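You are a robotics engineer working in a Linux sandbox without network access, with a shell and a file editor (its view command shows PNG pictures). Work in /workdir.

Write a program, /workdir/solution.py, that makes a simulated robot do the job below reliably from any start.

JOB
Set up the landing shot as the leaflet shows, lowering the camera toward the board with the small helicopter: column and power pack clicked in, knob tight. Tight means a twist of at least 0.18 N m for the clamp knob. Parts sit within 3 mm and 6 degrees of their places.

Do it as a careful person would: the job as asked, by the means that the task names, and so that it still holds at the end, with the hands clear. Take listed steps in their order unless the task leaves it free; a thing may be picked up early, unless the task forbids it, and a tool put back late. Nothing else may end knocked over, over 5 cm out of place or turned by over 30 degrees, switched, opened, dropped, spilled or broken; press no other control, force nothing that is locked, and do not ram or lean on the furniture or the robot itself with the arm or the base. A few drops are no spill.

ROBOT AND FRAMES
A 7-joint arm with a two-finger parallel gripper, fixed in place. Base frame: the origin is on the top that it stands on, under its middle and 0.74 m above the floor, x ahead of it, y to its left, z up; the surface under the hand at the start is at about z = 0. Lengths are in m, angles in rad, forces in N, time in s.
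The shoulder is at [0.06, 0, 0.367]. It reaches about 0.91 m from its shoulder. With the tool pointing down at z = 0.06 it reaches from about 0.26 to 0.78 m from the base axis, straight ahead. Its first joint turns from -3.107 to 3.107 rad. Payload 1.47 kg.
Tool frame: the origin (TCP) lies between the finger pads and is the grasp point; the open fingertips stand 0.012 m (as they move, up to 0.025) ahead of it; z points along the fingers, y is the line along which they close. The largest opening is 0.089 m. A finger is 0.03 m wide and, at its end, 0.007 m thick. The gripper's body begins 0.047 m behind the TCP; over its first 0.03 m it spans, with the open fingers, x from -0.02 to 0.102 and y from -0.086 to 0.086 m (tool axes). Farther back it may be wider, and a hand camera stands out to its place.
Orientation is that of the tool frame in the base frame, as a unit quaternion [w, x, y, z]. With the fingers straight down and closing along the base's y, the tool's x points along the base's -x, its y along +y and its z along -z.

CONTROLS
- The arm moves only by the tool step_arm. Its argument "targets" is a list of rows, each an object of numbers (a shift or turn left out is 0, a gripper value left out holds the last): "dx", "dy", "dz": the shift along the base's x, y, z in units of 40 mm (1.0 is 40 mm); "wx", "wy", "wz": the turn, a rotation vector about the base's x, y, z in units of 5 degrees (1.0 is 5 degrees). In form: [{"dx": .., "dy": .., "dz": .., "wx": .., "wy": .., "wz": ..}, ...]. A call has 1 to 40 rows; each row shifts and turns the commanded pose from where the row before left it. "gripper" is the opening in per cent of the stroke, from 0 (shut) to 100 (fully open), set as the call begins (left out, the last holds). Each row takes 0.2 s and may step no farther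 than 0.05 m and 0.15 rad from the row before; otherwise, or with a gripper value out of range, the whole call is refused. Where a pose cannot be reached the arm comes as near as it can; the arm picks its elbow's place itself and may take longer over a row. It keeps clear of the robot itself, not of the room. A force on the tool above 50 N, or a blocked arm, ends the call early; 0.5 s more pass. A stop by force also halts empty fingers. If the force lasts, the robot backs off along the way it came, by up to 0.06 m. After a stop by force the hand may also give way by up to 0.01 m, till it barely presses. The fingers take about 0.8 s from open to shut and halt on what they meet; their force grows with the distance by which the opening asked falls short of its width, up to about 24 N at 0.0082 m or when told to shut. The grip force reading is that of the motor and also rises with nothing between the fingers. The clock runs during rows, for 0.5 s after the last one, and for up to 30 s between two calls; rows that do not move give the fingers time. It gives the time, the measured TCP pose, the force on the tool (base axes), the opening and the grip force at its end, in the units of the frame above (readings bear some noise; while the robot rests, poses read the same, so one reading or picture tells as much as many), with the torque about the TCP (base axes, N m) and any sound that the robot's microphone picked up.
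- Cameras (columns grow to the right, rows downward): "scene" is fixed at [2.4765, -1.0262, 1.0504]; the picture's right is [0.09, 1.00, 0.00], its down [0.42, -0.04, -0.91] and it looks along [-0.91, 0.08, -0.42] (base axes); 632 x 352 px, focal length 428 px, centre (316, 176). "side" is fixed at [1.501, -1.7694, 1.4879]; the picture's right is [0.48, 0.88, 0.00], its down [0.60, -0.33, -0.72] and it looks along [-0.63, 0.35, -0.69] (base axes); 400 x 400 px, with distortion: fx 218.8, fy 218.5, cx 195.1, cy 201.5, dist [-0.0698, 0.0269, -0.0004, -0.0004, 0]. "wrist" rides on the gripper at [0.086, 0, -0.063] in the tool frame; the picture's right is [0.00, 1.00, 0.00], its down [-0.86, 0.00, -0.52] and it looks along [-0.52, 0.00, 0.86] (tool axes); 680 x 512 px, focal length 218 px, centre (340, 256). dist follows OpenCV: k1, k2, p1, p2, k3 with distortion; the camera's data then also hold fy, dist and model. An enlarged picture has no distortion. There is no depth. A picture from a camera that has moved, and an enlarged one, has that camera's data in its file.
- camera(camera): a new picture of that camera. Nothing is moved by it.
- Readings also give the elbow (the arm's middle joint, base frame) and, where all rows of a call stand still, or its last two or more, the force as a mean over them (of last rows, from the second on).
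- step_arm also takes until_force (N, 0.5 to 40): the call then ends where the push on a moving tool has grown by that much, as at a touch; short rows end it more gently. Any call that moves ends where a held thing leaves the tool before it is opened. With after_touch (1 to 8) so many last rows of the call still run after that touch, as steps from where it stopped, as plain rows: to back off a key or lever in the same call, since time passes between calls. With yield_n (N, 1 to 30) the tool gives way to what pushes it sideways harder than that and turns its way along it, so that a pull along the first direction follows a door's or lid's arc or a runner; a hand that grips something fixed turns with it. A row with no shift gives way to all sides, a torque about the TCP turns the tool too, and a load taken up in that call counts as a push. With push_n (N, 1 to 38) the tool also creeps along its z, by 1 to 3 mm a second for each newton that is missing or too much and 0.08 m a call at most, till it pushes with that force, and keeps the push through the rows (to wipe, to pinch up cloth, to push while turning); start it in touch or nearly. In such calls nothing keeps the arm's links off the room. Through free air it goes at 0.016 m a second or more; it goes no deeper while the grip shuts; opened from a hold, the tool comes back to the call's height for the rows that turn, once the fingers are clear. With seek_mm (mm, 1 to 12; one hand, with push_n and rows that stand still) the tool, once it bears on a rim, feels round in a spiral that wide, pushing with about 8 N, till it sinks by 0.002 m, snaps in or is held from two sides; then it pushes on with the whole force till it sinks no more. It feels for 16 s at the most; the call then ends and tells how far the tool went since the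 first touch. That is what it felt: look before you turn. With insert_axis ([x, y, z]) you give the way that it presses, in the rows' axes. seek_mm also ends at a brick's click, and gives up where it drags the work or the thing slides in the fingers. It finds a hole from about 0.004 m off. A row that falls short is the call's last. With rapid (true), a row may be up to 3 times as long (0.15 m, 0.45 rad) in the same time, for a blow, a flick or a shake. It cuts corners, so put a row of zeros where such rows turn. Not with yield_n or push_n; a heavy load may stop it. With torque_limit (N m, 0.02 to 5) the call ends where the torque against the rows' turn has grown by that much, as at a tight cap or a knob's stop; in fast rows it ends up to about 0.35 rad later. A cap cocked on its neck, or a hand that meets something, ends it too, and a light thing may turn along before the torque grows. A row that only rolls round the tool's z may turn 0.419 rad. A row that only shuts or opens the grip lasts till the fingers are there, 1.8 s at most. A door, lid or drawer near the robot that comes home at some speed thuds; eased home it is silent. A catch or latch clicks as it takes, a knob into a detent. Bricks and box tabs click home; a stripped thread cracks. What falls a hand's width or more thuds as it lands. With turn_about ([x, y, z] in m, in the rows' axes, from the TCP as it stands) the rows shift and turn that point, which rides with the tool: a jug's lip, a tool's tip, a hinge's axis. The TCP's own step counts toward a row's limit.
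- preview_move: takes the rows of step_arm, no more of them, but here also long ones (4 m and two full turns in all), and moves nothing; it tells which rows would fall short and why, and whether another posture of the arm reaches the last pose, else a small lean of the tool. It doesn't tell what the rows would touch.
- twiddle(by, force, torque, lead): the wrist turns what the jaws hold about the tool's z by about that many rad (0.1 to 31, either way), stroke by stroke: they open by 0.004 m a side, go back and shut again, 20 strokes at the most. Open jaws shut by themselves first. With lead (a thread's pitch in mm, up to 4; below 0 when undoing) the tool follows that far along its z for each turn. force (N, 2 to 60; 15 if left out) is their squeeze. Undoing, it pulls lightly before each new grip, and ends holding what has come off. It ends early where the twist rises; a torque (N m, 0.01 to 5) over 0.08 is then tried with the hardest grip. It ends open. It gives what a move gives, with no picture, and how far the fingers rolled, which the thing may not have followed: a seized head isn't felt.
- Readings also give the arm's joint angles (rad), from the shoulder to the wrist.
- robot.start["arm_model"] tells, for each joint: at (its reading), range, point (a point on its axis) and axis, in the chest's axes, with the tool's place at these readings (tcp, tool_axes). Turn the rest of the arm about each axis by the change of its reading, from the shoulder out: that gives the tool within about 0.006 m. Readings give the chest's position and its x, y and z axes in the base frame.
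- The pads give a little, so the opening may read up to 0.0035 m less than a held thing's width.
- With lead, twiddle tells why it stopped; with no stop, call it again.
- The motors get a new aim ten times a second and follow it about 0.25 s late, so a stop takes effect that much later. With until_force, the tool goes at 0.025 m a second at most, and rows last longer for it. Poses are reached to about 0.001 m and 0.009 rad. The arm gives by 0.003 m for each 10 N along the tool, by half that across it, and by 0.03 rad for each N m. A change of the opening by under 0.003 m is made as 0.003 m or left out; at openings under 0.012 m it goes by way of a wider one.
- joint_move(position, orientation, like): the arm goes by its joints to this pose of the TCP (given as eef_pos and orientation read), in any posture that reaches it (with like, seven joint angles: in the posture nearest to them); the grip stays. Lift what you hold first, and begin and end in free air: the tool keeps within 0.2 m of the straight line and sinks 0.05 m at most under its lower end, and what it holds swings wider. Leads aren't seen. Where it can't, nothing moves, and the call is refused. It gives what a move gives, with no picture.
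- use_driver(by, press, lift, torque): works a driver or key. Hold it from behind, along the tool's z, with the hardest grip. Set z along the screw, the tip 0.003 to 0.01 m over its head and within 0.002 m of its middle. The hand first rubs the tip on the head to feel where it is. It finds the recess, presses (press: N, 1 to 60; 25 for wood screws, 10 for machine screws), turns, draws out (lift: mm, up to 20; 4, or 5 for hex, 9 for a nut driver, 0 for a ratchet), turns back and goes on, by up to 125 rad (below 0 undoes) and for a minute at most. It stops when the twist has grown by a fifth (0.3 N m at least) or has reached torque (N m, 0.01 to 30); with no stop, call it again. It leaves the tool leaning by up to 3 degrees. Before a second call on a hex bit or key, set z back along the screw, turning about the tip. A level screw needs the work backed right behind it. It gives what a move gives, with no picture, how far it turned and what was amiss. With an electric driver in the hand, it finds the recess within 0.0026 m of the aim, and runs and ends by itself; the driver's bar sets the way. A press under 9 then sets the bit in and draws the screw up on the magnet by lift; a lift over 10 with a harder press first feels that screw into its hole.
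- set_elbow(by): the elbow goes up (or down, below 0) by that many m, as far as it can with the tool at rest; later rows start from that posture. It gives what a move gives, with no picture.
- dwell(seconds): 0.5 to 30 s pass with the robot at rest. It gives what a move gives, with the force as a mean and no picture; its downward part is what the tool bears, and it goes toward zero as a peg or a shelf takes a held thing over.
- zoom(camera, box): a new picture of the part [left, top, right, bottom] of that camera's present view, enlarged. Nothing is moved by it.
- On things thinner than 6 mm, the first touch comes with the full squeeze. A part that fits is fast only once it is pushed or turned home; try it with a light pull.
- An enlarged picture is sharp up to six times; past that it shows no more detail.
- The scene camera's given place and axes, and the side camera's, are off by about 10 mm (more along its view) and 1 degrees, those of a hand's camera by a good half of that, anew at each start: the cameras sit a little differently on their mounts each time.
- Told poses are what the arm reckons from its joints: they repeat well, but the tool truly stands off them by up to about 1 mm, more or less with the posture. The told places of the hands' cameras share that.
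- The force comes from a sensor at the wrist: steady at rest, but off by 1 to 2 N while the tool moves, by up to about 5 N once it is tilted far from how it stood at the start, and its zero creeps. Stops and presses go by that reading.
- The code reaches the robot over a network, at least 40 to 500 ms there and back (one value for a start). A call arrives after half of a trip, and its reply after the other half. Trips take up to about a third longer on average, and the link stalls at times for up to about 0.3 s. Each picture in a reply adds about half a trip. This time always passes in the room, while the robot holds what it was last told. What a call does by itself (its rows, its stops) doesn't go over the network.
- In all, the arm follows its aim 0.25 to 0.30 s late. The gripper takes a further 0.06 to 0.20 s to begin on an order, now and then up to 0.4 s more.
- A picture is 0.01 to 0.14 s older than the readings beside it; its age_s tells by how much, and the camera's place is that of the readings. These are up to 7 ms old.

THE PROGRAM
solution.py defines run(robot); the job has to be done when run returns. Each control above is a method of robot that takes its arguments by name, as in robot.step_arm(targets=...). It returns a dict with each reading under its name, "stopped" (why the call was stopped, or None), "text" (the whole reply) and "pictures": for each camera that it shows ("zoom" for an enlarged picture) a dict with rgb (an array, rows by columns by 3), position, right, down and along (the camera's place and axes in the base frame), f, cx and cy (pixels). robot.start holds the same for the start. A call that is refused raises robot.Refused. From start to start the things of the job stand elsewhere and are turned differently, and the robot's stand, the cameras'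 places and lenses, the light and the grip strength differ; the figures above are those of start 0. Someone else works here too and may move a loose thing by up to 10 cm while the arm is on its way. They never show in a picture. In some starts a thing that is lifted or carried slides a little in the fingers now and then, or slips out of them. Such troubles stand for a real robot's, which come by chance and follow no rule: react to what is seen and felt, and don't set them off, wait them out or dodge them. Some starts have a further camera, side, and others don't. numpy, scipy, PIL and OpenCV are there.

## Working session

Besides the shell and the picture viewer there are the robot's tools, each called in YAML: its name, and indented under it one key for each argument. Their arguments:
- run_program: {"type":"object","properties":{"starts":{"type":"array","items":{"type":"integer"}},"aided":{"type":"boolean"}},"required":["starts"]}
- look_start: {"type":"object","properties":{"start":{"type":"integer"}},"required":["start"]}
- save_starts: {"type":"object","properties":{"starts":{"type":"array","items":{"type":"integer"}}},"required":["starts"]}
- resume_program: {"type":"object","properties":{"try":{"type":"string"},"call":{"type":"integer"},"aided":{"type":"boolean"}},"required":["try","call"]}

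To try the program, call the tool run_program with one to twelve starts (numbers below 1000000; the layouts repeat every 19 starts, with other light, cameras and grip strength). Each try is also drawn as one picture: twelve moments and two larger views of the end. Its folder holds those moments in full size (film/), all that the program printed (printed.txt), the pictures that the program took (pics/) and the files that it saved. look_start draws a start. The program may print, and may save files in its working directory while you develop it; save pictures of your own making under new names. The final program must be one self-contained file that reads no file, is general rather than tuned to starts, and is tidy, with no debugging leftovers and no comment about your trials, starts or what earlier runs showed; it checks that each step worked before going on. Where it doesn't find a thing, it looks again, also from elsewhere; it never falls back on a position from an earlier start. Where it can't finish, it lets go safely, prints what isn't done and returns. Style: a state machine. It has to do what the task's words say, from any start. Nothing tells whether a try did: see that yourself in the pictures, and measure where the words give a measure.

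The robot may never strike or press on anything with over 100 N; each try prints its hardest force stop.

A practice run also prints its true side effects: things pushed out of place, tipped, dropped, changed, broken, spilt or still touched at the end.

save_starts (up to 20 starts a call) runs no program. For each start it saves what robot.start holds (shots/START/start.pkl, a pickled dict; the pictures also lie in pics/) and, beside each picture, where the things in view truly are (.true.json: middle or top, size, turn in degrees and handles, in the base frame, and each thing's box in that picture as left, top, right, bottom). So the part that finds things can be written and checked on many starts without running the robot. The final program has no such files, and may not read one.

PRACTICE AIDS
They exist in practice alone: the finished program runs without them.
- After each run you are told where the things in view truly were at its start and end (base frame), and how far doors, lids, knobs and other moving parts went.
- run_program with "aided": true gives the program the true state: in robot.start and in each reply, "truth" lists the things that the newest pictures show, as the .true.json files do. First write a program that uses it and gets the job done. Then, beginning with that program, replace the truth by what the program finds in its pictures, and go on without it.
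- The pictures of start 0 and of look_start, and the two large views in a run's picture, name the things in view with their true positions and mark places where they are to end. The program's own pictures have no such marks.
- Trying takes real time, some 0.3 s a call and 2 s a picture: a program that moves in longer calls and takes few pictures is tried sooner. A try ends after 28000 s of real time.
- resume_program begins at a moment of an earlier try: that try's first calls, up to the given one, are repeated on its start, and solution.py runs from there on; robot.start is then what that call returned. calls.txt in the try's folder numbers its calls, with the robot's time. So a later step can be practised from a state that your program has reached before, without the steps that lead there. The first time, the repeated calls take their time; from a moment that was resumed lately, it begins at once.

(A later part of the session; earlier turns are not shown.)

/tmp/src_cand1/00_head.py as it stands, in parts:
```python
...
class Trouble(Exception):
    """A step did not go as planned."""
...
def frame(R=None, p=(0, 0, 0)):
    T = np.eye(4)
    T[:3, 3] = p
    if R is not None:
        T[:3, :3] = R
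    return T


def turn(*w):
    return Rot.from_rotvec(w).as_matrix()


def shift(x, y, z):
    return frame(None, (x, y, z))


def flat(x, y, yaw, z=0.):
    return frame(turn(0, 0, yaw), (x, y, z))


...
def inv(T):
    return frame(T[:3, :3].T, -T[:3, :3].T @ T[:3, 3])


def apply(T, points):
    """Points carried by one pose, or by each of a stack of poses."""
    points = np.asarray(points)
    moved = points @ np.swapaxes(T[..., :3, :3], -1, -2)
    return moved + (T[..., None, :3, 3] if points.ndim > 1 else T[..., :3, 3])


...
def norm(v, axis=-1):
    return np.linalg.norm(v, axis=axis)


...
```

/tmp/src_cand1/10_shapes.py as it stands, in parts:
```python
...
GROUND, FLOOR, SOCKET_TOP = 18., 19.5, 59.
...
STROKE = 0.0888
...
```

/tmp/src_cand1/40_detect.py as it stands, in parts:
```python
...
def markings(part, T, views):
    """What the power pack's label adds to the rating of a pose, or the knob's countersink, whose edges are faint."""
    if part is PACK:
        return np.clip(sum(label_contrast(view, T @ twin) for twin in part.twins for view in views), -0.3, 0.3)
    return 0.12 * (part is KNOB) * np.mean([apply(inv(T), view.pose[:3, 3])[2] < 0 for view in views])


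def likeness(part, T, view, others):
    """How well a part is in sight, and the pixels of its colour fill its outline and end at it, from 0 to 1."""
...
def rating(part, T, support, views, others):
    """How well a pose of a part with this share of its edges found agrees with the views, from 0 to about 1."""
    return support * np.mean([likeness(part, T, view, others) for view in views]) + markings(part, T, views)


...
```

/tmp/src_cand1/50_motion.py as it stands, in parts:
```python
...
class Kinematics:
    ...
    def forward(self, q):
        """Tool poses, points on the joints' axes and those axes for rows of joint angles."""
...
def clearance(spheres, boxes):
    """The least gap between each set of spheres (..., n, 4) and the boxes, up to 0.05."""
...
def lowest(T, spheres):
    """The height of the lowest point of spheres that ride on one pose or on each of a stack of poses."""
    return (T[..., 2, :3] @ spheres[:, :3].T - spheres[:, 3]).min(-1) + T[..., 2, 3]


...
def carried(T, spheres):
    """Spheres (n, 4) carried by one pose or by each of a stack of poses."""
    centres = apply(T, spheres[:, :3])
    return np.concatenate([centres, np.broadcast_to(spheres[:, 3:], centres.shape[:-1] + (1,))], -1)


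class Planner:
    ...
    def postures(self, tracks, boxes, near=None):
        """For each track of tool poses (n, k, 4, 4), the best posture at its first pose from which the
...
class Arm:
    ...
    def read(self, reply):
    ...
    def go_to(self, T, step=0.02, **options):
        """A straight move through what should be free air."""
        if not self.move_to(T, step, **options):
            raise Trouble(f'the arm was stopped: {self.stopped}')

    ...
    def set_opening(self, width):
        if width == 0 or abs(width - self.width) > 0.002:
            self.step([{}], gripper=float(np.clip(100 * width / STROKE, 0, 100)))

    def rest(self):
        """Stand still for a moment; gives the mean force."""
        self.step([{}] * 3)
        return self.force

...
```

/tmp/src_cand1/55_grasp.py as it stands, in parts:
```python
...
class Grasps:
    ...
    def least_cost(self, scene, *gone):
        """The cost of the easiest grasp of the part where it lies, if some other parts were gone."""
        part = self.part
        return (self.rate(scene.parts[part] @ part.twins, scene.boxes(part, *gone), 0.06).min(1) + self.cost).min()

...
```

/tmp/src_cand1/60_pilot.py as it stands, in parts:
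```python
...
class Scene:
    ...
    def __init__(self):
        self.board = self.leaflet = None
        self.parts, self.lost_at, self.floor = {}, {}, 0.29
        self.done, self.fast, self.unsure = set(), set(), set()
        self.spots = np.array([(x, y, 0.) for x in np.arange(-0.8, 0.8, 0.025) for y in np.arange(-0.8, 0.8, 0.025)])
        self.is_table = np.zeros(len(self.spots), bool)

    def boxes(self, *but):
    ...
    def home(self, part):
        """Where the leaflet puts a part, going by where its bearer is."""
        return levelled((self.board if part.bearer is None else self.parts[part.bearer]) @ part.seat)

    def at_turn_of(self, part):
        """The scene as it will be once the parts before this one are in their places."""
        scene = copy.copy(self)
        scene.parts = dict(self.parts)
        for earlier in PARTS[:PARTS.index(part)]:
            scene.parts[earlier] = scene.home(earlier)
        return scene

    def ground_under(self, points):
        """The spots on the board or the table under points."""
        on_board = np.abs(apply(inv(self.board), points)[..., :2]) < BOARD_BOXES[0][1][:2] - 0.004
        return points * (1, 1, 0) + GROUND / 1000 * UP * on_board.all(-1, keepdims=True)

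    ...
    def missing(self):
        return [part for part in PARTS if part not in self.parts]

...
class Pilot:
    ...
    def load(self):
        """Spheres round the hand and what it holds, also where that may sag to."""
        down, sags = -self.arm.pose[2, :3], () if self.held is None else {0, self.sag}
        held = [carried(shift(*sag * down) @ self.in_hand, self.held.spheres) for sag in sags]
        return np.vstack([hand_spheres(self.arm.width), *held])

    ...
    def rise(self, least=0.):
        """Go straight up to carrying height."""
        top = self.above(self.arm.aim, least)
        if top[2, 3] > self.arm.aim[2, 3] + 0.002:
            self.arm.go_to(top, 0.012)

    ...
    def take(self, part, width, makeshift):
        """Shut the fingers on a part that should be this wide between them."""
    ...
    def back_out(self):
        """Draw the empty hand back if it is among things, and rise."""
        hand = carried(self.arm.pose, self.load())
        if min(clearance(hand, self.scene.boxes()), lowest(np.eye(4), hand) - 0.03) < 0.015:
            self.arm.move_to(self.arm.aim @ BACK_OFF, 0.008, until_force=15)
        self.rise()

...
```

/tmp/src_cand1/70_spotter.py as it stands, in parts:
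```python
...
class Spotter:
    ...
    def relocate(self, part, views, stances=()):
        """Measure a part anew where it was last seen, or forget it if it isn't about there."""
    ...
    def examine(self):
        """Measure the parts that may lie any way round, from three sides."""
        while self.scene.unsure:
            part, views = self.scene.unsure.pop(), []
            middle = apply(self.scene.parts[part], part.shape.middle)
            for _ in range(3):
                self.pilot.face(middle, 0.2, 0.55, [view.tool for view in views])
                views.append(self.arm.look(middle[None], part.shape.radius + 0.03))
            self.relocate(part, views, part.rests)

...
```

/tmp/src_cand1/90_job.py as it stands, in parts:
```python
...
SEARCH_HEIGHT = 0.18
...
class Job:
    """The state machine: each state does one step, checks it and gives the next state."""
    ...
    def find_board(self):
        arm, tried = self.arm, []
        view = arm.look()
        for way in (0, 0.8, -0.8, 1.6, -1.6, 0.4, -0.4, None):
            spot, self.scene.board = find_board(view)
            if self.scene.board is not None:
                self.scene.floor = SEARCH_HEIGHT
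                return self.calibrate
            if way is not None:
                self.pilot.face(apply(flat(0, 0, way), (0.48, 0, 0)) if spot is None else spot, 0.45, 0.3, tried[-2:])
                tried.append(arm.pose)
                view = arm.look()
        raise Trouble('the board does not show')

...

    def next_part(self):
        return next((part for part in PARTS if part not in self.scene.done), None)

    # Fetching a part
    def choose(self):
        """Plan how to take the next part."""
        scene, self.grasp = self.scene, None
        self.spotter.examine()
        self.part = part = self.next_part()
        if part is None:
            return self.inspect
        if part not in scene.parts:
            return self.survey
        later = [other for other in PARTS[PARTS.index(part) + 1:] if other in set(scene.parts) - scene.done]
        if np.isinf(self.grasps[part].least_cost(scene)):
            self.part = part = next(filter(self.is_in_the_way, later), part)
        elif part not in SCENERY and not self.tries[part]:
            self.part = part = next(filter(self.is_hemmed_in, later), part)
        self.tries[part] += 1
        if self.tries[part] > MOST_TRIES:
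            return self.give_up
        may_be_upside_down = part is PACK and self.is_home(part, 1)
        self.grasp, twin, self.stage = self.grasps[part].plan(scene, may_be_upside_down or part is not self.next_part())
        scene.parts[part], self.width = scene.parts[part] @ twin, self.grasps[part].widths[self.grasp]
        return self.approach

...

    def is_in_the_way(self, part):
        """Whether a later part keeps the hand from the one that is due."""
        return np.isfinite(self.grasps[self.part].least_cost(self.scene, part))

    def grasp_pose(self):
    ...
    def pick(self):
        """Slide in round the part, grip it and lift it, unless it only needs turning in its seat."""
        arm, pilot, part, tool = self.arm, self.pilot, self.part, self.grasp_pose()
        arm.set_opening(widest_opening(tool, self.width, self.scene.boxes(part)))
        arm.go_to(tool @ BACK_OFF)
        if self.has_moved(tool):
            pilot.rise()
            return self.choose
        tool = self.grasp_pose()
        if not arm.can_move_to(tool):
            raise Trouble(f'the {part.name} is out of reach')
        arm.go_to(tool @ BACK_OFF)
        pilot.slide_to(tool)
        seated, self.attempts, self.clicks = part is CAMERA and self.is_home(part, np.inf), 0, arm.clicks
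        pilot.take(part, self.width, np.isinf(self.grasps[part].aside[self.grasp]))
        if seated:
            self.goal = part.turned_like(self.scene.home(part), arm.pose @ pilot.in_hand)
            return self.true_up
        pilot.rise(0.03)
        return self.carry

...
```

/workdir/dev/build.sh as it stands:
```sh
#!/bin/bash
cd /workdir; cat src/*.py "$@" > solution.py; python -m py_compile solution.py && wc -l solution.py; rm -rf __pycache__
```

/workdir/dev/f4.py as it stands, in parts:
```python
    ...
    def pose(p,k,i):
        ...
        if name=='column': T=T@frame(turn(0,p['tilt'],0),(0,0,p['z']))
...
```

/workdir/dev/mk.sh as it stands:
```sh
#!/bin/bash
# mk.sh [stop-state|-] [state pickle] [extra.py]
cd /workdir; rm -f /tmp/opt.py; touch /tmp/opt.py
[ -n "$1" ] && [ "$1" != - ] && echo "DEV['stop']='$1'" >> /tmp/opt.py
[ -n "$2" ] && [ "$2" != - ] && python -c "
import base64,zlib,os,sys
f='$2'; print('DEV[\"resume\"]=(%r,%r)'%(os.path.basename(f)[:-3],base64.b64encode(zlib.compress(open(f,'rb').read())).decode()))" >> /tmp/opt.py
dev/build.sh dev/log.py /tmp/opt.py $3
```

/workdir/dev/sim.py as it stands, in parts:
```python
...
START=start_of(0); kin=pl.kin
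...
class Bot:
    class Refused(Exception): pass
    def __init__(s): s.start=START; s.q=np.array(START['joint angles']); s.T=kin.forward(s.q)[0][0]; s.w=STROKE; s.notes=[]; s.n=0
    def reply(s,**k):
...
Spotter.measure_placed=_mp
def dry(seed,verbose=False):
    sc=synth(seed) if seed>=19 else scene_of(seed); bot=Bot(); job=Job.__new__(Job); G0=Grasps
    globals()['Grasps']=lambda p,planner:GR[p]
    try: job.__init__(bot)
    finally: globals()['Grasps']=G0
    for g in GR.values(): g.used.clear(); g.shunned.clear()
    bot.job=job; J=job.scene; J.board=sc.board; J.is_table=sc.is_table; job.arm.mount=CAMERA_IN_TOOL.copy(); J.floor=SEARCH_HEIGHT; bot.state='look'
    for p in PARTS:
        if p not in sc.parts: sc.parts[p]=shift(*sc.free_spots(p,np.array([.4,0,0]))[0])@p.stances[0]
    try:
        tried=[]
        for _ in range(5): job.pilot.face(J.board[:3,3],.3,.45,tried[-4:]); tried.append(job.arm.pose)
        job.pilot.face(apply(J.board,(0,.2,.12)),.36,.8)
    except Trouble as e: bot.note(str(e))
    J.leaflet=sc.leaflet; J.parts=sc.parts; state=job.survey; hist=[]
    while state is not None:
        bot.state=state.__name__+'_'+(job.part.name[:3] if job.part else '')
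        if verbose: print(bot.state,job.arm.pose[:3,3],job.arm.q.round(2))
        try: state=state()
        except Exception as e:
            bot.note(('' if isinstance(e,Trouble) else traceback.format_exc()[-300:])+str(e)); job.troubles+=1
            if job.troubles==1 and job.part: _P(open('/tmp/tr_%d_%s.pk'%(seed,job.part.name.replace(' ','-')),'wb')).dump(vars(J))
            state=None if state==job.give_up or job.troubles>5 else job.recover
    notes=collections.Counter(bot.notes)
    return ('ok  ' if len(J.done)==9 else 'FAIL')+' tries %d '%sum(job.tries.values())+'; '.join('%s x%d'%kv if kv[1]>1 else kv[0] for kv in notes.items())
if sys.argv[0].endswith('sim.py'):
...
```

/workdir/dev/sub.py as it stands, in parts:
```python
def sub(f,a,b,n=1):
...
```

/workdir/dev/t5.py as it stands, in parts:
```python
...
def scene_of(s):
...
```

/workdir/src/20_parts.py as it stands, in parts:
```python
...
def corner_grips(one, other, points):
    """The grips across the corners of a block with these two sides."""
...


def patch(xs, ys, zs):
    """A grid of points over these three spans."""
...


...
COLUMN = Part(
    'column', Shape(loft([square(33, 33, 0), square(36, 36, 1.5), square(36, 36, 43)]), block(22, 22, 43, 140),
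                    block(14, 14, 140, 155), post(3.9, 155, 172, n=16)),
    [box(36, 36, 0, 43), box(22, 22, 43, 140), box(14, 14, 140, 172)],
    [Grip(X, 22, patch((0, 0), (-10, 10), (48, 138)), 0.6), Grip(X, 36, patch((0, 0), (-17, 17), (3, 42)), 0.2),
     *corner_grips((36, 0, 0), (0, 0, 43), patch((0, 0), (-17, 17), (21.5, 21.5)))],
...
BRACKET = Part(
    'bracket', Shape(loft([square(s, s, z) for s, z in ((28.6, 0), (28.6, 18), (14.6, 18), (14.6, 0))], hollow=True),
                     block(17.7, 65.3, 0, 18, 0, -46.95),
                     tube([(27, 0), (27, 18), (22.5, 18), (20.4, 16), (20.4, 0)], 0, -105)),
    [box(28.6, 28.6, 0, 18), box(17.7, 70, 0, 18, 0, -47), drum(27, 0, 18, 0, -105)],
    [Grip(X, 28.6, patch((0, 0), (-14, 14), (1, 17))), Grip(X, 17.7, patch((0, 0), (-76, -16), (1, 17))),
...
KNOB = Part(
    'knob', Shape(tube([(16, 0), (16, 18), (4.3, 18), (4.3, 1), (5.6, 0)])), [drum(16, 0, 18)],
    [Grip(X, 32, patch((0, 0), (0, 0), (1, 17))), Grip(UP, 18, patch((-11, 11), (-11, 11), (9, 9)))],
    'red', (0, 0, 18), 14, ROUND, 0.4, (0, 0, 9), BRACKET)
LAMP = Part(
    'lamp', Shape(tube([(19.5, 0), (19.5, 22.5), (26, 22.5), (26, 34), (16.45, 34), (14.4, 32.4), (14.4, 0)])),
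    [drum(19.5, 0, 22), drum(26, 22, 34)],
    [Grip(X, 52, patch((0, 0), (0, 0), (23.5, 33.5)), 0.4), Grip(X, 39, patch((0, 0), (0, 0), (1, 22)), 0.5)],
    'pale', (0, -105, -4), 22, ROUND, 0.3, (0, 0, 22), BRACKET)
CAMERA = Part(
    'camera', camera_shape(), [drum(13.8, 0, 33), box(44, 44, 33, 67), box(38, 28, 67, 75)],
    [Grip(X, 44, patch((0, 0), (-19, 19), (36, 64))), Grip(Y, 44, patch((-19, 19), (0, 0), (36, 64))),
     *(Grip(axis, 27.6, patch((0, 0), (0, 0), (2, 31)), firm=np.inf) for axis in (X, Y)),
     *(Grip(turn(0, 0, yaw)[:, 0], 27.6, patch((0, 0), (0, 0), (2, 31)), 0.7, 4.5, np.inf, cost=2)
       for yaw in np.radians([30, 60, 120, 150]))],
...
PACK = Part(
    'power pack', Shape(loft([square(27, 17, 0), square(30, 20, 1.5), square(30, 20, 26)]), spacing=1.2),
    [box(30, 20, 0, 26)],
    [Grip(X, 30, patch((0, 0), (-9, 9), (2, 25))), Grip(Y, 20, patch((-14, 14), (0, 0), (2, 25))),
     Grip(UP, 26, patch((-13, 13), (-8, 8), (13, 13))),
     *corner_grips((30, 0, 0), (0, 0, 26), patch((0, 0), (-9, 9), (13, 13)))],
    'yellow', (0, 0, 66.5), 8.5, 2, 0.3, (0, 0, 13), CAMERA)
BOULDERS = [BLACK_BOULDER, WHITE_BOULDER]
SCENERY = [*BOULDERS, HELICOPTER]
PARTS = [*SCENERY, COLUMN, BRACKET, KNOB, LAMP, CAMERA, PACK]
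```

```bash
cd /workdir; cat > /tmp/e.py <<'E'
exec(open('/workdir/dev/sub.py').read())
sub('60_pilot.py',"""        self.done, self.fast, self.unsure = set(), set(), set()
""","""        self.order, self.done, self.fast, self.unsure = list(PARTS), set(), set(), set()
""")
sub('60_pilot.py',"""        for earlier in PARTS[:PARTS.index(part)]:
            scene.parts[earlier] = scene.home(earlier)
        return scene
""","""        for earlier in self.order[:self.order.index(part)]:
            scene.parts[earlier] = scene.home(earlier)
        return scene

    def put_off(self, part, till):
        \"\"\"Take a part off those done, to be put back in its place after another.\"\"\"
        self.done.remove(part)
        self.order.remove(part)
        self.order.insert(self.order.index(till) + 1, part)

    def rests(self, part):
        \"\"\"The ways in which a part may lie where it is thought to be: on the ground, or in or on its seat up the rig.\"\"\"
        if lowest(self.parts[part], part.spheres) < 0.1:
            return part.rests
        level = self.home(part)[2, 3] - GROUND / 1000
        sunk = [shift(0, 0, level + share * part.depth) @ part.rests[0] for share in (0, 0.5)]
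        return sunk + [shift(0, 0, level + part.depth) @ rest for rest in part.rests]
""")
sub('70_spotter.py',"self.relocate(part, views, part.rests)","self.relocate(part, views, self.scene.rests(part))")
sub('40_detect.py',"return support * np.mean([likeness(part, T, view, others) for view in views]) + markings(part, T, views)",
 "return (support + markings(part, T, views)) * np.mean([likeness(part, T, view, others) for view in views])")
sub('90_job.py',"""        scene.floor = SEARCH_HEIGHT
        lost = [""","""        scene.floor = SEARCH_HEIGHT
        self.search_rig()
        lost = [""")
sub('90_job.py',"""    def next_part(self):
        return next((part for part in PARTS if part not in self.scene.done), None)
""","""    def search_rig(self):
        \"\"\"See whether a part that was lost near its seat up the rig has come to rest in or on it.\"\"\"
        scene = self.scene
        for part in scene.missing():
            if part in scene.lost_at and part.bearer in scene.done:
                perch = scene.home(part) @ shift(0, 0, part.depth)
                if norm(apply(perch, part.balance) - scene.lost_at[part]) < 0.12:
                    scene.parts[part] = perch
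                    scene.unsure.add(part)
                    self.pilot.back_out()
                    self.spotter.examine()

    def next_part(self):
        return next((part for part in self.scene.order if part not in self.scene.done), None)
""")
sub('90_job.py',"""        later = [other for other in PARTS[PARTS.index(part) + 1:] if other in set(scene.parts) - scene.done]
        if np.isinf(self.grasps[part].least_cost(scene)):
            self.part = part = next(filter(self.is_in_the_way, later), part)
""","""        later = [other for other in scene.order if other in set(scene.parts) - scene.done - {part}]
        if np.isinf(self.grasps[part].least_cost(scene)):
            self.part = part = self.first_to_move(later + [other for other in SCENERY if other in scene.done])
            if part in scene.done:
                scene.put_off(part, self.next_part())
""")
sub('90_job.py',"""    def is_in_the_way(self, part):
        \"\"\"Whether a later part keeps the hand from the one that is due.\"\"\"
        return np.isfinite(self.grasps[self.part].least_cost(self.scene, part))
""","""    def first_to_move(self, loose):
        \"\"\"Of the fewest loose parts that must go to let the hand at the one that is due, the easiest to take.\"\"\"
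        scene, due = self.scene, self.part
        loose = sorted(loose, key=lambda part: norm((scene.parts[part] - scene.parts[due])[:3, 3]))[:4]
        loose.sort(key=lambda part: self.grasps[part].least_cost(scene))
        sets = (gone for count in (1, 2, 3) for gone in itertools.combinations(loose, count))
        return next((gone[0] for gone in sets if np.isfinite(self.grasps[due].least_cost(scene, *gone))), due)
""")
sub('90_job.py',"        pilot.rise(0.03)\n","        pilot.rise(part.depth + 0.03)\n")
sub('20_parts.py',"""     *corner_grips((30, 0, 0), (0, 0, 26), patch((0, 0), (-9, 9), (13, 13)))],
""","""     *corner_grips((30, 0, 0), (0, 0, 26), patch((0, 0), (-9, 9), (13, 13))),
     *corner_grips((30, 0, 0), (0, 20, 0), patch((0, 0), (0, 0), (2, 25))),
     *corner_grips((0, 20, 0), (0, 0, 26), patch((-14, 14), (0, 0), (13, 13)))],
""")
E
python /tmp/e.py; cat dev/x_fault.py dev/x_drop2.py dev/x_flip.py; cat dev/tr.sh dev/final.py
```

```text
_run0=run
def run(robot):
    import os
    mode=int(1e4*abs(robot.start['eef_pos'][0]))%4
    if 'start' in os.getcwd(): mode=int(''.join(c for c in os.getcwd().split('start')[-1] if c.isdigit()) or 0)%4
    print('mode',mode)
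    g=globals(); once=set()
    def first(key):
        if key in once: return False
        once.add(key); print('inject',key); return True
    if mode==0:
        fl=fit_leaflet; n=[0]
        def f2(*a):
            n[0]+=1; r=fl(*a); log('  leaflet',[round(x[1],2) for x in r])
            return r if n[0]>2 else []
        g['fit_leaflet']=f2
    if mode in (0,1):
        op=Job.press
        def press(self):
            if self.part is (COLUMN,PACK)[mode] and first('press'): raise Trouble('injected')
            return op(self)
        Job.press=press
    if mode in (2,3):
        oh=Job.is_home
        def ih(self,part,share):
            st=DEV['state'].split('_')[0]
            if (st,part) in ([('check',BRACKET),('check',LAMP),('check',CAMERA)] if mode==2 else [('check',HELICOPTER),('inspect',BLACK_BOULDER),('inspect',CAMERA),('inspect',WHITE_BOULDER)]) and first((st,part.name)): return False
            return oh(self,part,share)
        Job.is_home=ih
    _run0(robot)


_RNG=np.random.default_rng(); _TODROP={p for p in PARTS if _RNG.uniform()<(0.25 if p in BOULDERS else 0.6)}
_travel=Pilot.travel
def _t(self,T,q):
    if self.is_holding() and self.held in _TODROP and DEV['state'].startswith('carry'):
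        _TODROP.discard(self.held)
        legs=[self.arm.q]+self.planner.route(self.arm.q,q,self.scene.boxes(),self.load(),self.scene.floor,True)
        L=np.cumsum([0]+[norm(b-a)+.1 for a,b in zip(legs,legs[1:])]); u=_RNG.uniform(0.05,0.8)*L[-1]; k=np.searchsorted(L,u)
        stop=legs[k-1]+(legs[k]-legs[k-1])*(u-L[k-1])/(L[k]-L[k-1])
        for qq in legs[1:k]+[stop]: self.arm.swing_to(self.planner.kin.forward(qq)[0][0],qq)
        at=apply(self.arm.pose@self.in_hand,self.held.balance)
        self.arm.set_opening(min(STROKE,self.arm.width+0.03)); self.arm.rest(); self.arm.set_opening(0)
        raise Trouble('DROP %s at %s'%(self.held.name,np.round(1000*apply(inv(self.scene.board),at))))
    return _travel(self,T,q)
Pilot.travel=_t


_mk=markings; WRONG=[True]
def markings(part,T,views): return _mk(part,T,views)*(-1 if part is PACK and WRONG[0] else 1)
_ch=Job.choose
def choose(self):
    if WRONG[0] is True and PACK in self.scene.parts:
        WRONG[0]=1; self.scene.parts[PACK]=self.scene.parts[PACK]@shift(0,0,.013)@frame(turn(np.pi,0,0))@shift(0,0,-.013)
    return _ch(self)
Job.choose=choose
_st=Job.seat
def seat(self):
    if self.part is PACK: WRONG[0]=False
    return _st(self)
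Job.seat=seat
#!/bin/bash
# tr.sh run [from-pattern] [v]
f=$(ls -d /workdir/runs/$1*/trace.txt | head -1)
if [ -n "$3" ]; then awk "/$2/,0" $f | cut -c1-230; else awk "/${2:-==}/,0" $f | awk '!/^   #/ || /stopped|heard|push_n|twiddle/' | grep -v -E "^== (choose|check|release|approach|pick|carry|align)|locate.*survey" | cut -c1-200; fi
import glob,pickle,sys,re,numpy as np
rows=[]
for d in sorted(sum([glob.glob('/workdir/runs/%s*_start*'%a) for a in sys.argv[1:]],[])):
    fs=sorted(glob.glob(d+'/v*inspect*.pkl'))
    if not fs: continue
    T={t['name']:t for t in pickle.load(open(fs[-1],'rb'))['truth']}
    if len(T)<9: continue
    c=np.array(T['column']['centre'][:2]); yaw=np.radians(45*round(T['camera bracket']['yaw']/45)); R=np.array([[np.cos(yaw),-np.sin(yaw)],[np.sin(yaw),np.cos(yaw)]])
    off={n:1000*R.T@(np.array(T[n]['centre'][:2])-c)-w for n,w in(('black boulder',(-87,-120)),('white boulder',(87,-65)),('small helicopter',(0,-105)),('ring lamp',(0,-105)),('descent camera',(0,-105)),('power pack',(0,-105)))}
    ya={n:(T[n]['yaw']-np.degrees(yaw)+90)%180-90 for n in('black boulder','white boulder','small helicopter','camera bracket','descent camera','power pack')}
    rows.append([np.linalg.norm(v) for v in off.values()]+[abs(v) for v in ya.values()])
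    if max(rows[-1][:6])>2.1 or max(rows[-1][6:])>2.5: print(d[-12:],[v.round(1).tolist() for v in off.values()],list(ya.values()))
a=np.array(rows); print(len(a)); print('mean',a.mean(0).round(1)); print('max ',a.max(0).round(1))
```

```bash
cd /workdir; python - <<'E'
s=open('dev/sim.py').read()
s=s.replace("def dry(seed,verbose=False):","def dry(seed,verbose=False,setup=None):")
s=s.replace("state=job.survey; hist=[]","state=job.survey; hist=[]\n    if setup: setup(job,bot)")
s=s.replace("        try: state=state()\n","        if state==job.approach: hist.append(job.part.name[:3])\n        try: state=state()\n")
s=s.replace("' tries %d '%sum(job.tries.values())+","' tries %d '%sum(job.tries.values())+(' '.join(hist)+' ' if setup else '')+")
open('dev/sim.py','w').write(s)
E
cat > dev/t30.py <<'E'
exec(open('/workdir/dev/sim.py').read())
def near_home(s,p,seed):
    rng=np.random.default_rng([s,PARTS.index(p),seed]); sc=scene_of(s).at_turn_of(p); home=apply(sc.home(p),p.shape.middle)*(1,1,0)
    for _ in range(5000):
        k=rng.integers(min(len(p.stances),4))
        if p is COLUMN: k=1
        to=home+np.r_[rng.normal(size=2)*.04,0]; g=sc.ground_under(to)
        U=flat(*to[:2],rng.uniform(0,7),g[2]+.0015*(g[2]>0))@p.stances[k]; sp=carried(U,p.spheres-(0,0,0,.002))
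        if g[2]>0 and clearance(sp,[b for b in sc.boxes(p) if not(b[1][0]==.14 and b[1][1]==.115 or b[1][0]==.163)])>.001:
            sc.parts[p]=U
            if np.isinf(GR[p].least_cost(sc)): return U,k,sc
for s in range(*map(int,sys.argv[3:5])):
  for p in [PARTS[int(a)] for a in sys.argv[1].split(',')]:
    U,k,sc=near_home(s,p,int(sys.argv[2]))
    def setup(job,bot):
        J=job.scene; J.parts=J.at_turn_of(p).parts; J.parts[p]=U; n=PARTS.index(p); J.done=set(PARTS[:n]); J.fast=set(PARTS[3:min(n,6)]) if n>5 else set(PARTS[3:min(n,4)])
        bot.q=np.array(START['joint angles']); bot.T=kin.forward(bot.q)[0][0]
        T=frame(turn(0,np.pi,0),apply(J.board,(0,-.03,.35))); q,c=pl.postures(T[None,None],J.boxes())
        bot.q=q[0]; bot.T=kin.forward(bot.q)[0][0]; job.arm.read(bot.reply()); job.tries[p]=1
    t=time.time(); print(s,p.name,'st',k,np.round(1000*apply(inv(sc.board)@U,p.shape.middle)[:2]).astype(int).tolist(),dry(s,setup=setup),round(time.time()-t),flush=True)
E
(OMP_NUM_THREADS=1 timeout 560 python dev/t30.py 8 0 0 10 > /tmp/a.txt 2>&1 &); OMP_NUM_THREADS=1 timeout 560 python dev/t30.py 8 0 10 19 > /tmp/b.txt 2>&1; cat /tmp/a.txt /tmp/b.txt
```

```text
0 power pack st 2 [13, 26] FAIL tries 7  choose_: no way to grasp the power pack; choose_pow: no way to grasp the power pack x5 44
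1 power pack st 3 [-26, 31] ok   tries 7 bla hel pow pow hel bla  46
2 power pack st 1 [29, -10] FAIL tries 7  choose_: no way to grasp the power pack; choose_pow: no way to grasp the power pack x5 45
3 power pack st 2 [6, 15] FAIL tries 7  choose_: no way to grasp the power pack; choose_pow: no way to grasp the power pack x5 40
4 power pack st 2 [-48, -67] ok   tries 5 bla pow pow bla  28
5 power pack st 0 [34, 21] ok   tries 5 hel pow pow hel  75
6 power pack st 2 [-46, -36] ok   tries 5 hel pow pow hel  77
7 power pack st 0 [48, 3] ok   tries 5 hel pow pow hel  74
8 power pack st 1 [-22, -1] FAIL tries 7  choose_: no way to grasp the power pack; choose_pow: no way to grasp the power pack x5 44
10 power pack st 0 [40, 14] ok   tries 5 hel pow pow hel  64
11 power pack st 0 [40, -38] ok   tries 4 hel pow hel carry_hel: no clear way for the arm 151
12 power pack st 2 [59, -32] ok   tries 6 whi pow pow pow whi  40
13 power pack st 0 [-40, -71] ok   tries 5 bla pow pow bla  33
14 power pack st 2 [-53, 1] ok   tries 5 bla pow pow bla  25
```

```bash
cd /workdir; cat /tmp/a.txt /tmp/b.txt | tail -8; cat > dev/x_drop3.py <<'E'


_RNG=np.random.default_rng(); _TODROP={p for p in PARTS if _RNG.uniform()<{BRACKET:.4,KNOB:.6,LAMP:.7,CAMERA:.7,PACK:.9,COLUMN:.25}.get(p,.1)}
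_align=Job.align
def align(self):
    p=self.pilot; arm=self.arm
    if self.part in _TODROP:
        _TODROP.discard(self.part)
        off=np.r_[_RNG.normal(size=2)*(.004 if _RNG.uniform()<.45 else .02),0]
        T=shift(*off)@arm.aim
        if clearance(carried(T,p.load()),self.scene.boxes())>.003: arm.go_to(T)
        at=apply(arm.pose@p.in_hand,self.part.balance)
        arm.set_opening(min(STROKE,arm.width+0.02)); arm.rest(); arm.set_opening(0)
        raise Trouble('DROP %s at %s'%(self.part.name,np.round(1000*apply(inv(self.scene.board),at))))
    return _align(self)
Job.align=align
E
dev/mk.sh - - dev/x_drop3.py; pgrep -fa t30
```

```text
6 power pack st 2 [-46, -36] ok   tries 5 hel pow pow hel  77
7 power pack st 0 [48, 3] ok   tries 5 hel pow pow hel  74
8 power pack st 1 [-22, -1] FAIL tries 7  choose_: no way to grasp the power pack; choose_pow: no way to grasp the power pack x5 44
10 power pack st 0 [40, 14] ok   tries 5 hel pow pow hel  64
11 power pack st 0 [40, -38] ok   tries 4 hel pow hel carry_hel: no clear way for the arm 151
12 power pack st 2 [59, -32] ok   tries 6 whi pow pow pow whi  40
13 power pack st 0 [-40, -71] ok   tries 5 bla pow pow bla  33
14 power pack st 2 [-53, 1] ok   tries 5 bla pow pow bla  25
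2232 solution.py
```

run_program:
  starts: [0,1,2,3,4,5,6,7,12,15]
  aided: true

```text
start 0: the program ran to its end; ended at 1409 s after 600 calls; force stops 0; side effects: none; picture: runs/059_start0/film.png
truly, at the start (base frame, m): black boulder middle [0.264, 0.121, 0.015], turned 32.0 degrees; white boulder middle [0.185, 0.054, 0.015], turned 82.0 degrees; small helicopter middle [0.52, 0.024, 0.035], turned 128.0 degrees; camera bracket middle [0.811, 0.166, 0.009], turned 110.0 degrees; ring lamp middle [0.717, -0.036, 0.017], turned -70.0 degrees; descent camera middle [0.818, -0.063, 0.038], turned 114.0 degrees; column middle [0.238, 0.257, 0.015], turned -33.0 degrees; clamp knob middle [0.628, 0.052, 0.009], turned -167.0 degrees; power pack middle [0.698, 0.245, 0.01], turned -92.0 degrees
truly, at the end (base frame, m): black boulder middle [0.433, 0.15, 0.033], turned -1.0 degrees; white boulder middle [0.608, 0.204, 0.033], turned 0.0 degrees; small helicopter middle [0.521, 0.165, 0.053], turned 180.0 degrees; camera bracket middle [0.52, 0.211, 0.167], turned 0.0 degrees; ring lamp middle [0.521, 0.165, 0.171], turned -55.0 degrees; descent camera middle [0.521, 0.165, 0.194], turned 180.0 degrees; column middle [0.52, 0.27, 0.104], turned 180.0 degrees; clamp knob middle [0.52, 0.27, 0.185], turned 38.0 degrees; power pack middle [0.251, 0.4, 0.01], turned -120.0 degrees; camera rig leaflet middle [0.572, 0.437, 0.133], turned -2.0 degrees
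align: DROP black boulder at [-43. -22. 100.]
align: DROP knob at [ 24.  85. 230.]
align: DROP camera at [-15. -30. 260.]
align: DROP power pack at [-16. -34. 275.]
choose: no way to grasp the power pack
choose: no way to grasp the power pack
choose: no way to grasp the power pack
choose: no way to grasp the power pack
choose: no way to grasp the power pack
choose: no way to grasp the power pack
choose: no way to grasp the power pack
choose: no way to grasp the power pack
choose: no way to grasp the power pack
choose: no way to grasp the power pack
Not done: power pack
end t 1408.3 calls 597 cpu 350 troubles 14

start 1: the program ran to its end; ended at 1923 s after 705 calls; force stops 1, the hardest at 50 N; side effects: ls camera on the floor; picture: runs/059_start1/film.png
truly, at the start (base frame, m): black boulder middle [0.238, 0.651, 0.015], turned -82.0 degrees; white boulder middle [0.068, 0.678, 0.015], turned -50.0 degrees; small helicopter middle [0.314, 0.625, 0.035], turned 100.0 degrees; camera bracket middle [0.365, 0.145, 0.009], turned -6.0 degrees; ring lamp middle [0.271, 0.205, 0.017], turned -102.0 degrees; descent camera middle [0.089, 0.302, 0.038], turned -51.0 degrees; column middle [0.098, 0.536, 0.015], turned 54.0 degrees; power pack middle [0.477, 0.21, 0.01], turned -63.0 degrees; camera rig leaflet middle [0.542, 0.511, 0.133], turned -97.0 degrees
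truly, at the end (base frame, m): black boulder middle [0.25, 0.519, 0.033], turned -90.0 degrees; small helicopter middle [0.263, 0.43, 0.053], turned 95.0 degrees; camera bracket middle [0.311, 0.431, 0.167], turned -90.0 degrees; ring lamp middle [0.265, 0.43, 0.171], turned -88.0 degrees; descent camera middle [0.63, 1.19, -0.718], turned 133.0 degrees; column middle [0.37, 0.43, 0.104], turned -90.0 degrees
align: DROP camera at [  4. -27. 260.]
The camera does not show.
The camera does not show.
The camera does not show.
Not done: camera, power pack
end t 1923.2 calls 703 cpu 925 troubles 1

start 2: the program ran to its end; ended at 1296 s after 562 calls; force stops 0; side effects: ls lamp on the floor; picture: runs/059_start2/film.png
truly, at the start (base frame, m): black boulder middle [0.321, -0.074, 0.015], turned -19.0 degrees; white boulder middle [0.195, -0.058, 0.015], turned 33.0 degrees; small helicopter middle [0.398, -0.023, 0.035], turned 130.0 degrees; camera bracket middle [0.822, -0.262, 0.009], turned -43.0 degrees; ring lamp middle [0.536, -0.452, 0.017], turned 4.0 degrees; descent camera middle [0.365, -0.284, 0.038], turned -63.0 degrees; column middle [0.264, -0.235, 0.015], turned 73.0 degrees; clamp knob middle [0.665, -0.303, 0.009], turned -109.0 degrees; power pack middle [0.617, -0.156, 0.01], turned -45.0 degrees; camera rig leaflet middle [0.665, -0.012, 0.133], turned -46.0 degrees
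truly, at the end (base frame, m): black boulder middle [0.376, -0.165, 0.033], turned -45.0 degrees; white boulder middle [0.54, -0.25, 0.033], turned -44.0 degrees; small helicopter middle [0.449, -0.216, 0.053], turned 133.0 degrees; camera bracket middle [0.482, -0.183, 0.167], turned -45.0 degrees; ring lamp middle [0.542, -1.5, -0.716], turned -66.0 degrees; descent camera middle [0.365, -0.284, 0.038], turned -63.0 degrees; column middle [0.523, -0.141, 0.104], turned 135.0 degrees; clamp knob middle [0.523, -0.141, 0.185], turned -42.0 degrees; power pack middle [0.617, -0.156, 0.01], turned -45.0 degrees
align: DROP bracket at [-24. -18. 229.]
align: DROP knob at [ 12.  74. 230.]
align: DROP lamp at [-28. -33. 230.]
The lamp does not show.
The lamp does not show.
The lamp does not show.
Not done: lamp, camera, power pack
end t 1295.2 calls 559 cpu 268 troubles 3

start 3: the program ran to its end; ended at 1610 s after 802 calls; force stops 0; side effects: none; picture: runs/059_start3/film.png
truly, at the start (base frame, m): black boulder middle [0.26, 0.067, 0.015], turned -11.0 degrees; white boulder middle [0.226, -0.011, 0.015], turned 47.0 degrees; small helicopter middle [0.249, 0.185, 0.035], turned 97.0 degrees; camera bracket middle [0.676, -0.005, 0.009], turned -169.0 degrees; ring lamp middle [0.696, 0.159, 0.017], turned 142.0 degrees; descent camera middle [0.595, 0.036, 0.038], turned 84.0 degrees; column middle [0.111, 0.277, 0.015], turned -157.0 degrees; clamp knob middle [0.374, -0.013, 0.009], turned -158.0 degrees; power pack middle [0.341, 0.048, 0.01], turned 12.0 degrees
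truly, at the end (base frame, m): black boulder middle [0.333, 0.149, 0.033], turned 0.0 degrees; white boulder middle [0.507, 0.205, 0.033], turned -1.0 degrees; small helicopter middle [0.421, 0.164, 0.053], turned -180.0 degrees; camera bracket middle [0.42, 0.211, 0.167], turned 0.0 degrees; ring lamp middle [0.42, 0.166, 0.171], turned 0.0 degrees; descent camera middle [0.42, 0.166, 0.194], turned -178.0 degrees; column middle [0.42, 0.27, 0.104], turned 0.0 degrees; clamp knob middle [0.42, 0.27, 0.185], turned -129.0 degrees; power pack middle [0.42, 0.166, 0.235], turned 1.0 degrees; camera rig leaflet middle [0.507, 0.443, 0.133], turned 1.0 degrees
carry: the arm was stopped: the held thing left the tool; the commanded pose is now the measured one
pick: the arm was stopped: stopped in row 5: the held thing left the tool; the commanded pose is now the measured one
align: DROP lamp at [ 36. -24. 229.]
align: DROP camera at [ -3. -24. 260.]
align: DROP power pack at [ -1. -31. 274.]
carry: the arm was stopped: the held thing left the tool; the commanded pose is now the measured one
The landing shot is set up.
end t 1608.0 calls 800 cpu 503 troubles 6

start 4: the program ran to its end; ended at 1203 s after 504 calls; force stops 0; side effects: none; picture: runs/059_start4/film.png
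truly, at the start (base frame, m): black boulder middle [0.25, 0.105, 0.015], turned 46.0 degrees; white boulder middle [0.171, 0.1, 0.015], turned 83.0 degrees; small helicopter middle [0.287, 0.378, 0.035], turned -77.0 degrees; camera bracket middle [0.723, 0.335, 0.009], turned 92.0 degrees; ring lamp middle [0.722, 0.232, 0.017], turned 58.0 degrees; descent camera middle [0.659, 0.07, 0.038], turned -177.0 degrees; column middle [0.198, 0.28, 0.015], turned 10.0 degrees; clamp knob middle [0.65, 0.138, 0.009], turned -96.0 degrees; power pack middle [0.731, 0.412, 0.01], turned -174.0 degrees; camera rig leaflet middle [0.47, 0.564, 0.133], turned 0.0 degrees
truly, at the end (base frame, m): black boulder middle [0.382, 0.249, 0.033], turned 1.0 degrees; white boulder middle [0.558, 0.304, 0.033], turned 1.0 degrees; small helicopter middle [0.47, 0.265, 0.053], turned -178.0 degrees; camera bracket middle [0.47, 0.311, 0.167], turned 0.0 degrees; ring lamp middle [0.47, 0.266, 0.171], turned 90.0 degrees; descent camera middle [0.47, 0.266, 0.194], turned 180.0 degrees; column middle [0.47, 0.37, 0.104], turned 180.0 degrees; clamp knob middle [0.47, 0.37, 0.185], turned -80.0 degrees; power pack middle [0.824, 0.387, 0.01], turned -179.0 degrees; camera rig leaflet middle [0.47, 0.564, 0.133], turned 0.0 degrees
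pick: the fingers missed the power pack
align: DROP column at [ -1.  77. 145.]
carry: the column does not show in the hand
align: DROP bracket at [ -0.  20. 230.]
align: DROP lamp at [ -2. -28. 229.]
choose: no way to grasp the power pack
choose: no way to grasp the power pack
choose: no way to grasp the power pack
choose: no way to grasp the power pack
choose: no way to grasp the power pack
choose: no way to grasp the power pack
choose: no way to grasp the power pack
choose: no way to grasp the power pack
choose: no way to grasp the power pack
choose: no way to grasp the power pack
choose: no way to grasp the power pack
Not done: power pack
end t 1202.2 calls 498 cpu 340 troubles 16

start 5: the program ran to its end; ended at 1122 s after 562 calls; force stops 0; side effects: none; picture: runs/059_start5/film.png
truly, at the start (base frame, m): black boulder middle [0.199, -0.258, 0.015], turned 13.0 degrees; small helicopter middle [0.289, -0.09, 0.035], turned -47.0 degrees; camera bracket middle [0.808, -0.287, 0.009], turned -3.0 degrees; ring lamp middle [0.763, -0.43, 0.017], turned -48.0 degrees; descent camera middle [0.551, -0.448, 0.038], turned 154.0 degrees; column middle [0.373, 0.128, 0.015], turned -164.0 degrees; clamp knob middle [0.543, -0.36, 0.009], turned -23.0 degrees; power pack middle [0.35, -0.381, 0.01], turned -82.0 degrees; camera rig leaflet middle [0.66, -0.004, 0.133], turned -45.0 degrees
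truly, at the end (base frame, m): black boulder middle [0.377, -0.165, 0.033], turned -45.0 degrees; white boulder middle [0.539, -0.25, 0.033], turned -45.0 degrees; small helicopter middle [0.449, -0.216, 0.053], turned -45.0 degrees; camera bracket middle [0.482, -0.183, 0.167], turned -45.0 degrees; ring lamp middle [0.445, -0.213, 0.185], turned 75.0 degrees; descent camera middle [0.551, -0.448, 0.038], turned 154.0 degrees; column middle [0.523, -0.141, 0.104], turned 135.0 degrees; clamp knob middle [0.523, -0.141, 0.185], turned -23.0 degrees
align: DROP black boulder at [-86. -42. 100.]
align: DROP lamp at [  6. -29. 229.]
The lamp does not show.
The lamp does not show.
The lamp does not show.
Not done: lamp, camera, power pack
end t 1122.1 calls 555 cpu 272 troubles 2

start 6: the program ran to its end; ended at 1427 s after 587 calls; force stops 0; side effects: none; picture: runs/059_start6/film.png
truly, at the start (base frame, m): black boulder middle [0.379, -0.031, 0.015], turned 27.0 degrees; white boulder middle [0.169, -0.007, 0.015], turned 55.0 degrees; small helicopter middle [0.19, 0.195, 0.035], turned -26.0 degrees; camera bracket middle [0.762, 0.076, 0.009], turned -175.0 degrees; ring lamp middle [0.755, 0.203, 0.017], turned -157.0 degrees; descent camera middle [0.873, 0.205, 0.038], turned -85.0 degrees; column middle [0.456, 0.062, 0.015], turned 4.0 degrees; clamp knob middle [0.645, 0.001, 0.009], turned -96.0 degrees; power pack middle [0.64, 0.307, 0.01], turned -74.0 degrees
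truly, at the end (base frame, m): black boulder middle [0.383, 0.15, 0.033], turned -1.0 degrees; white boulder middle [0.558, 0.205, 0.033], turned 1.0 degrees; small helicopter middle [0.47, 0.163, 0.053], turned 5.0 degrees; camera bracket middle [0.47, 0.211, 0.167], turned 0.0 degrees; ring lamp middle [0.471, 0.165, 0.171], turned -155.0 degrees; descent camera middle [0.471, 0.165, 0.194], turned 180.0 degrees; column middle [0.47, 0.27, 0.104], turned 180.0 degrees; clamp knob middle [0.47, 0.27, 0.185], turned 177.0 degrees; power pack middle [0.471, 0.165, 0.236], turned 179.0 degrees; camera rig leaflet middle [0.47, 0.464, 0.133], turned 0.0 degrees
align: DROP black boulder at [-112.  -49.  101.]
align: DROP knob at [ -4.  70. 231.]
align: DROP camera at [-30.  -9. 260.]
The landing shot is set up.
end t 1420.3 calls 581 cpu 303 troubles 3

start 7: the program ran to its end; ended at 798 s after 423 calls; force stops 0; side effects: none; picture: runs/059_start7/film.png
truly, at the start (base frame, m): black boulder middle [0.254, 0.114, 0.015], turned 44.0 degrees; white boulder middle [0.105, 0.245, 0.015], turned 46.0 degrees; small helicopter middle [0.135, 0.408, 0.035], turned 104.0 degrees; camera bracket middle [0.7, 0.375, 0.009], turned -103.0 degrees; ring lamp middle [0.641, 0.173, 0.017], turned -87.0 degrees; descent camera middle [0.772, 0.276, 0.038], turned 111.0 degrees; column middle [0.328, 0.422, 0.015], turned 9.0 degrees; clamp knob middle [0.553, 0.147, 0.009], turned 93.0 degrees; power pack middle [0.785, 0.043, 0.01], turned -94.0 degrees; camera rig leaflet middle [0.47, 0.564, 0.133], turned 0.0 degrees
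truly, at the end (base frame, m): black boulder middle [0.383, 0.25, 0.033], turned 0.0 degrees; white boulder middle [0.558, 0.304, 0.033], turned 2.0 degrees; small helicopter middle [0.47, 0.265, 0.053], turned 0.0 degrees; camera bracket middle [0.47, 0.311, 0.164], turned 0.0 degrees; ring lamp middle [0.641, 0.173, 0.017], turned -87.0 degrees; descent camera middle [0.772, 0.276, 0.038], turned 111.0 degrees; column middle [0.47, 0.37, 0.104], turned 180.0 degrees; clamp knob middle [0.492, 0.459, 0.017], turned -72.0 degrees; power pack middle [0.785, 0.043, 0.01], turned -94.0 degrees; camera rig leaflet middle [0.47, 0.564, 0.133], turned 0.0 degrees
align: DROP knob at [ 11.  69. 230.]
choose: no way to grasp the knob
choose: no way to grasp the knob
choose: no way to grasp the knob
choose: no way to grasp the knob
choose: no way to grasp the knob
choose: no way to grasp the knob
choose: no way to grasp the knob
choose: no way to grasp the knob
choose: no way to grasp the knob
choose: no way to grasp the knob
choose: no way to grasp the knob
Not done: knob, lamp, camera, power pack
end t 797.9 calls 421 cpu 225 troubles 12

start 12: the program ran to its end; ended at 1791 s after 743 calls; force stops 0; side effects: none; picture: runs/059_start12/film.png
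truly, at the start (base frame, m): black boulder middle [0.659, 0.075, 0.015], turned -167.0 degrees; white boulder middle [0.779, -0.038, 0.015], turned -122.0 degrees; small helicopter middle [0.645, -0.022, 0.035], turned -175.0 degrees; camera bracket middle [0.243, -0.22, 0.009], turned -88.0 degrees; ring lamp middle [0.206, -0.085, 0.017], turned -27.0 degrees; descent camera middle [0.323, -0.114, 0.038], turned -52.0 degrees; column middle [0.754, -0.289, 0.015], turned 103.0 degrees
truly, at the end (base frame, m): black boulder middle [0.568, -0.099, 0.033], turned 180.0 degrees; white boulder middle [0.392, -0.155, 0.033], turned 179.0 degrees; small helicopter middle [0.48, -0.115, 0.053], turned -180.0 degrees; camera bracket middle [0.48, -0.161, 0.167], turned 180.0 degrees; ring lamp middle [0.481, -0.116, 0.171], turned 90.0 degrees; descent camera middle [0.481, -0.115, 0.194], turned 1.0 degrees; column middle [0.48, -0.22, 0.104], turned 0.0 degrees; clamp knob middle [0.48, -0.22, 0.185], turned 117.0 degrees; power pack middle [0.481, -0.115, 0.236], turned 1.0 degrees; camera rig leaflet middle [0.462, -0.382, 0.133], turned -178.0 degrees
align: DROP bracket at [ 11.  15. 230.]
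align: DROP lamp at [  4. -26. 229.]
align: DROP power pack at [  6. -42. 275.]
The landing shot is set up.
end t 1785.4 calls 740 cpu 479 troubles 3

start 15: the program ran to its end; ended at 782 s after 333 calls; force stops 0; side effects: none; picture: runs/059_start15/film.png
truly, at the start (base frame, m): black boulder middle [0.315, 0.054, 0.015], turned 56.0 degrees; white boulder middle [0.106, 0.259, 0.015], turned 84.0 degrees; small helicopter middle [0.248, 0.178, 0.035], turned 132.0 degrees; camera bracket middle [0.742, 0.355, 0.009], turned 67.0 degrees; ring lamp middle [0.65, 0.074, 0.017], turned 88.0 degrees; descent camera middle [0.616, 0.191, 0.038], turned -113.0 degrees; column middle [0.231, 0.389, 0.015], turned -134.0 degrees; clamp knob middle [0.449, 0.135, 0.009], turned 109.0 degrees; power pack middle [0.778, 0.251, 0.01], turned -119.0 degrees
truly, at the end (base frame, m): black boulder middle [0.333, 0.25, 0.033], turned 0.0 degrees; white boulder middle [0.508, 0.305, 0.033], turned 0.0 degrees; small helicopter middle [0.42, 0.264, 0.053], turned -1.0 degrees; camera bracket middle [0.42, 0.311, 0.164], turned 0.0 degrees; ring lamp middle [0.65, 0.074, 0.017], turned 88.0 degrees; descent camera middle [0.616, 0.191, 0.038], turned -113.0 degrees; column middle [0.42, 0.37, 0.104], turned 180.0 degrees; clamp knob middle [0.399, 0.32, 0.027], turned 22.0 degrees; power pack middle [0.778, 0.251, 0.01], turned -119.0 degrees; camera rig leaflet middle [0.407, 0.568, 0.133], turned 0.0 degrees
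align: DROP knob at [ 49. 100. 231.]
choose: no way to grasp the knob
choose: no way to grasp the knob
choose: no way to grasp the knob
choose: no way to grasp the knob
choose: no way to grasp the knob
choose: no way to grasp the knob
choose: no way to grasp the knob
choose: no way to grasp the knob
choose: no way to grasp the knob
choose: no way to grasp the knob
choose: no way to grasp the knob
Not done: knob, lamp, camera, power pack
end t 782.0 calls 329 cpu 355 troubles 12
```

```bash
cd /workdir; for s in 4; do grep -n -E "==|TROUBLE|locate|held" runs/059_start$s/trace.txt | sed -n '/pick_power/,+12p' | head -24 | cut -c1-200; done; grep -n -B3 -A12 "== pick_power" runs/059_start4/trace.txt | head -50 | cut -c1-220; echo; grep -A22 "DROP lamp" runs/059_start5/trace.txt | cut -c1-200
```

```text
169:== pick_power-pack t 224.5 call 130 cpu 54
171:  locate v053_pick_power-pack power pack 1.67 err [-0.9 -0.3  1.6] tilt 89/90
176:  TROUBLE the fingers missed the power pack
177:== recover_power-pack t 235.3 call 137 cpu 54
181:== survey_power-pack t 240.9 call 140 cpu 54
182:== choose_power-pack t 240.9 call 140 cpu 54
186:  locate v056_choose_power-pack power pack 0.04 err [-115.1   45.5    1.6] tilt 89/90
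187:== approach_column t 250.0 call 146 cpu 65
193:  locate v058_approach_column column 1.17 err [ 0.5 -0.6 -0.1] tilt 94/94
194:== pick_column t 266.9 call 153 cpu 65
196:  locate v059_pick_column column 1.17 err [1.2 0.  0.2] tilt 94/94
201:== carry_column t 278.5 call 160 cpu 66
202:  held v060_carry_column sup [0.88] 0.88 2 change [-0.1  0.3 -0. ] [ 0.  -0.2  0.1] err [ 1.6 -0.2  1.3] 
166-   #127 swing [539.2 222.3 187.2] [0.32, 0.84, 0.04, 1.21, 0.17, 1.65, -1.26] off 0.0
167-   #128 swing [692.  407.8 112.9] [0.65, 1.01, -0.07, 1.31, -0.51, 0.41, 0.96] off 0.01
168-  locate v052_approach_power-pack power pack 1.6 err [-0.7 -0.2  1.2] tilt 90/90
169:== pick_power-pack t 224.5 call 130 cpu 54
170-   #131 step_arm 2 [ -0.8  -0.4 -31.8]  -> [690.5 407.4  80.2] F [ 0.7 -0.1  0.4] T [ 30. 120.  20.] w 47.6 
171-  locate v053_pick_power-pack power pack 1.67 err [-0.9 -0.3  1.6] tilt 89/90
172-   #134 step_arm 1 [-0.3 -0.1  0.5]  -> [690.5 407.4  80.3] F [ 0.7 -0.2  0.4] T [ 40. 120.  20.] w 47.6 
173-   #135 step_arm 11 [ 27.3   2.9 -47.4] {'until_force': 5} -> [718.  410.7  34. ] F [ 0.5 -0.4  0.4] T [70. 90. 50.] w 47.6 
174-   #136 step_arm 1 [0 0 0] {'gripper': 0.0} -> [717.8 410.5  33.6] F [ 0.6 -0.2  0.3] T [ 20. 100.  30.] w 0.0 
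175-   #137 step_arm 1 [0 0 0] {'gripper': 38.288} -> [717.9 410.5  33.6] F [ 0.7 -0.1  0.3] T [ 20. 100.  30.] w 33.9 
176-  TROUBLE the fingers missed the power pack
177-== recover_power-pack t 235.3 call 137 cpu 54
178-   #138 step_arm 3 [0 0 0]  -> [717.9 410.5  33.6] F [ 0.7 -0.2  0.3] T [30. 90. 40.] w 33.9 
179-   #139 step_arm 7 [-27.4  -2.9  47.6] {'until_force': 15} -> [690.1 408.1  81.4] F [ 0.6 -0.2  0.2] T [ 20. 100.  30.] w 33.9 
180-   #140 step_arm 3 [ 0.   0.  32.4]  -> [689.4 407.7 113.7] F [ 0.8 -0.2  0.1] T [ 40. 100.  30.] w 33.9 
181-== survey_power-pack t 240.9 call 140 cpu 54
```

```bash
cd /workdir; for s in 0 1 2 3 4 5 6 7 12 15; do echo "#### $s"; awk '/TROUBLE DROP/{print; n=0; on=1; next} on&&/locate/{ if ($0 ~ /survey/ && n<3) {print; n++} } /== approach/{on=0}' runs/059_start$s/trace.txt | cut -c1-150; done
```

```text
#### 0
#### 1
#### 2
#### 3
#### 4
#### 5
#### 6
#### 7
#### 12
#### 15
```

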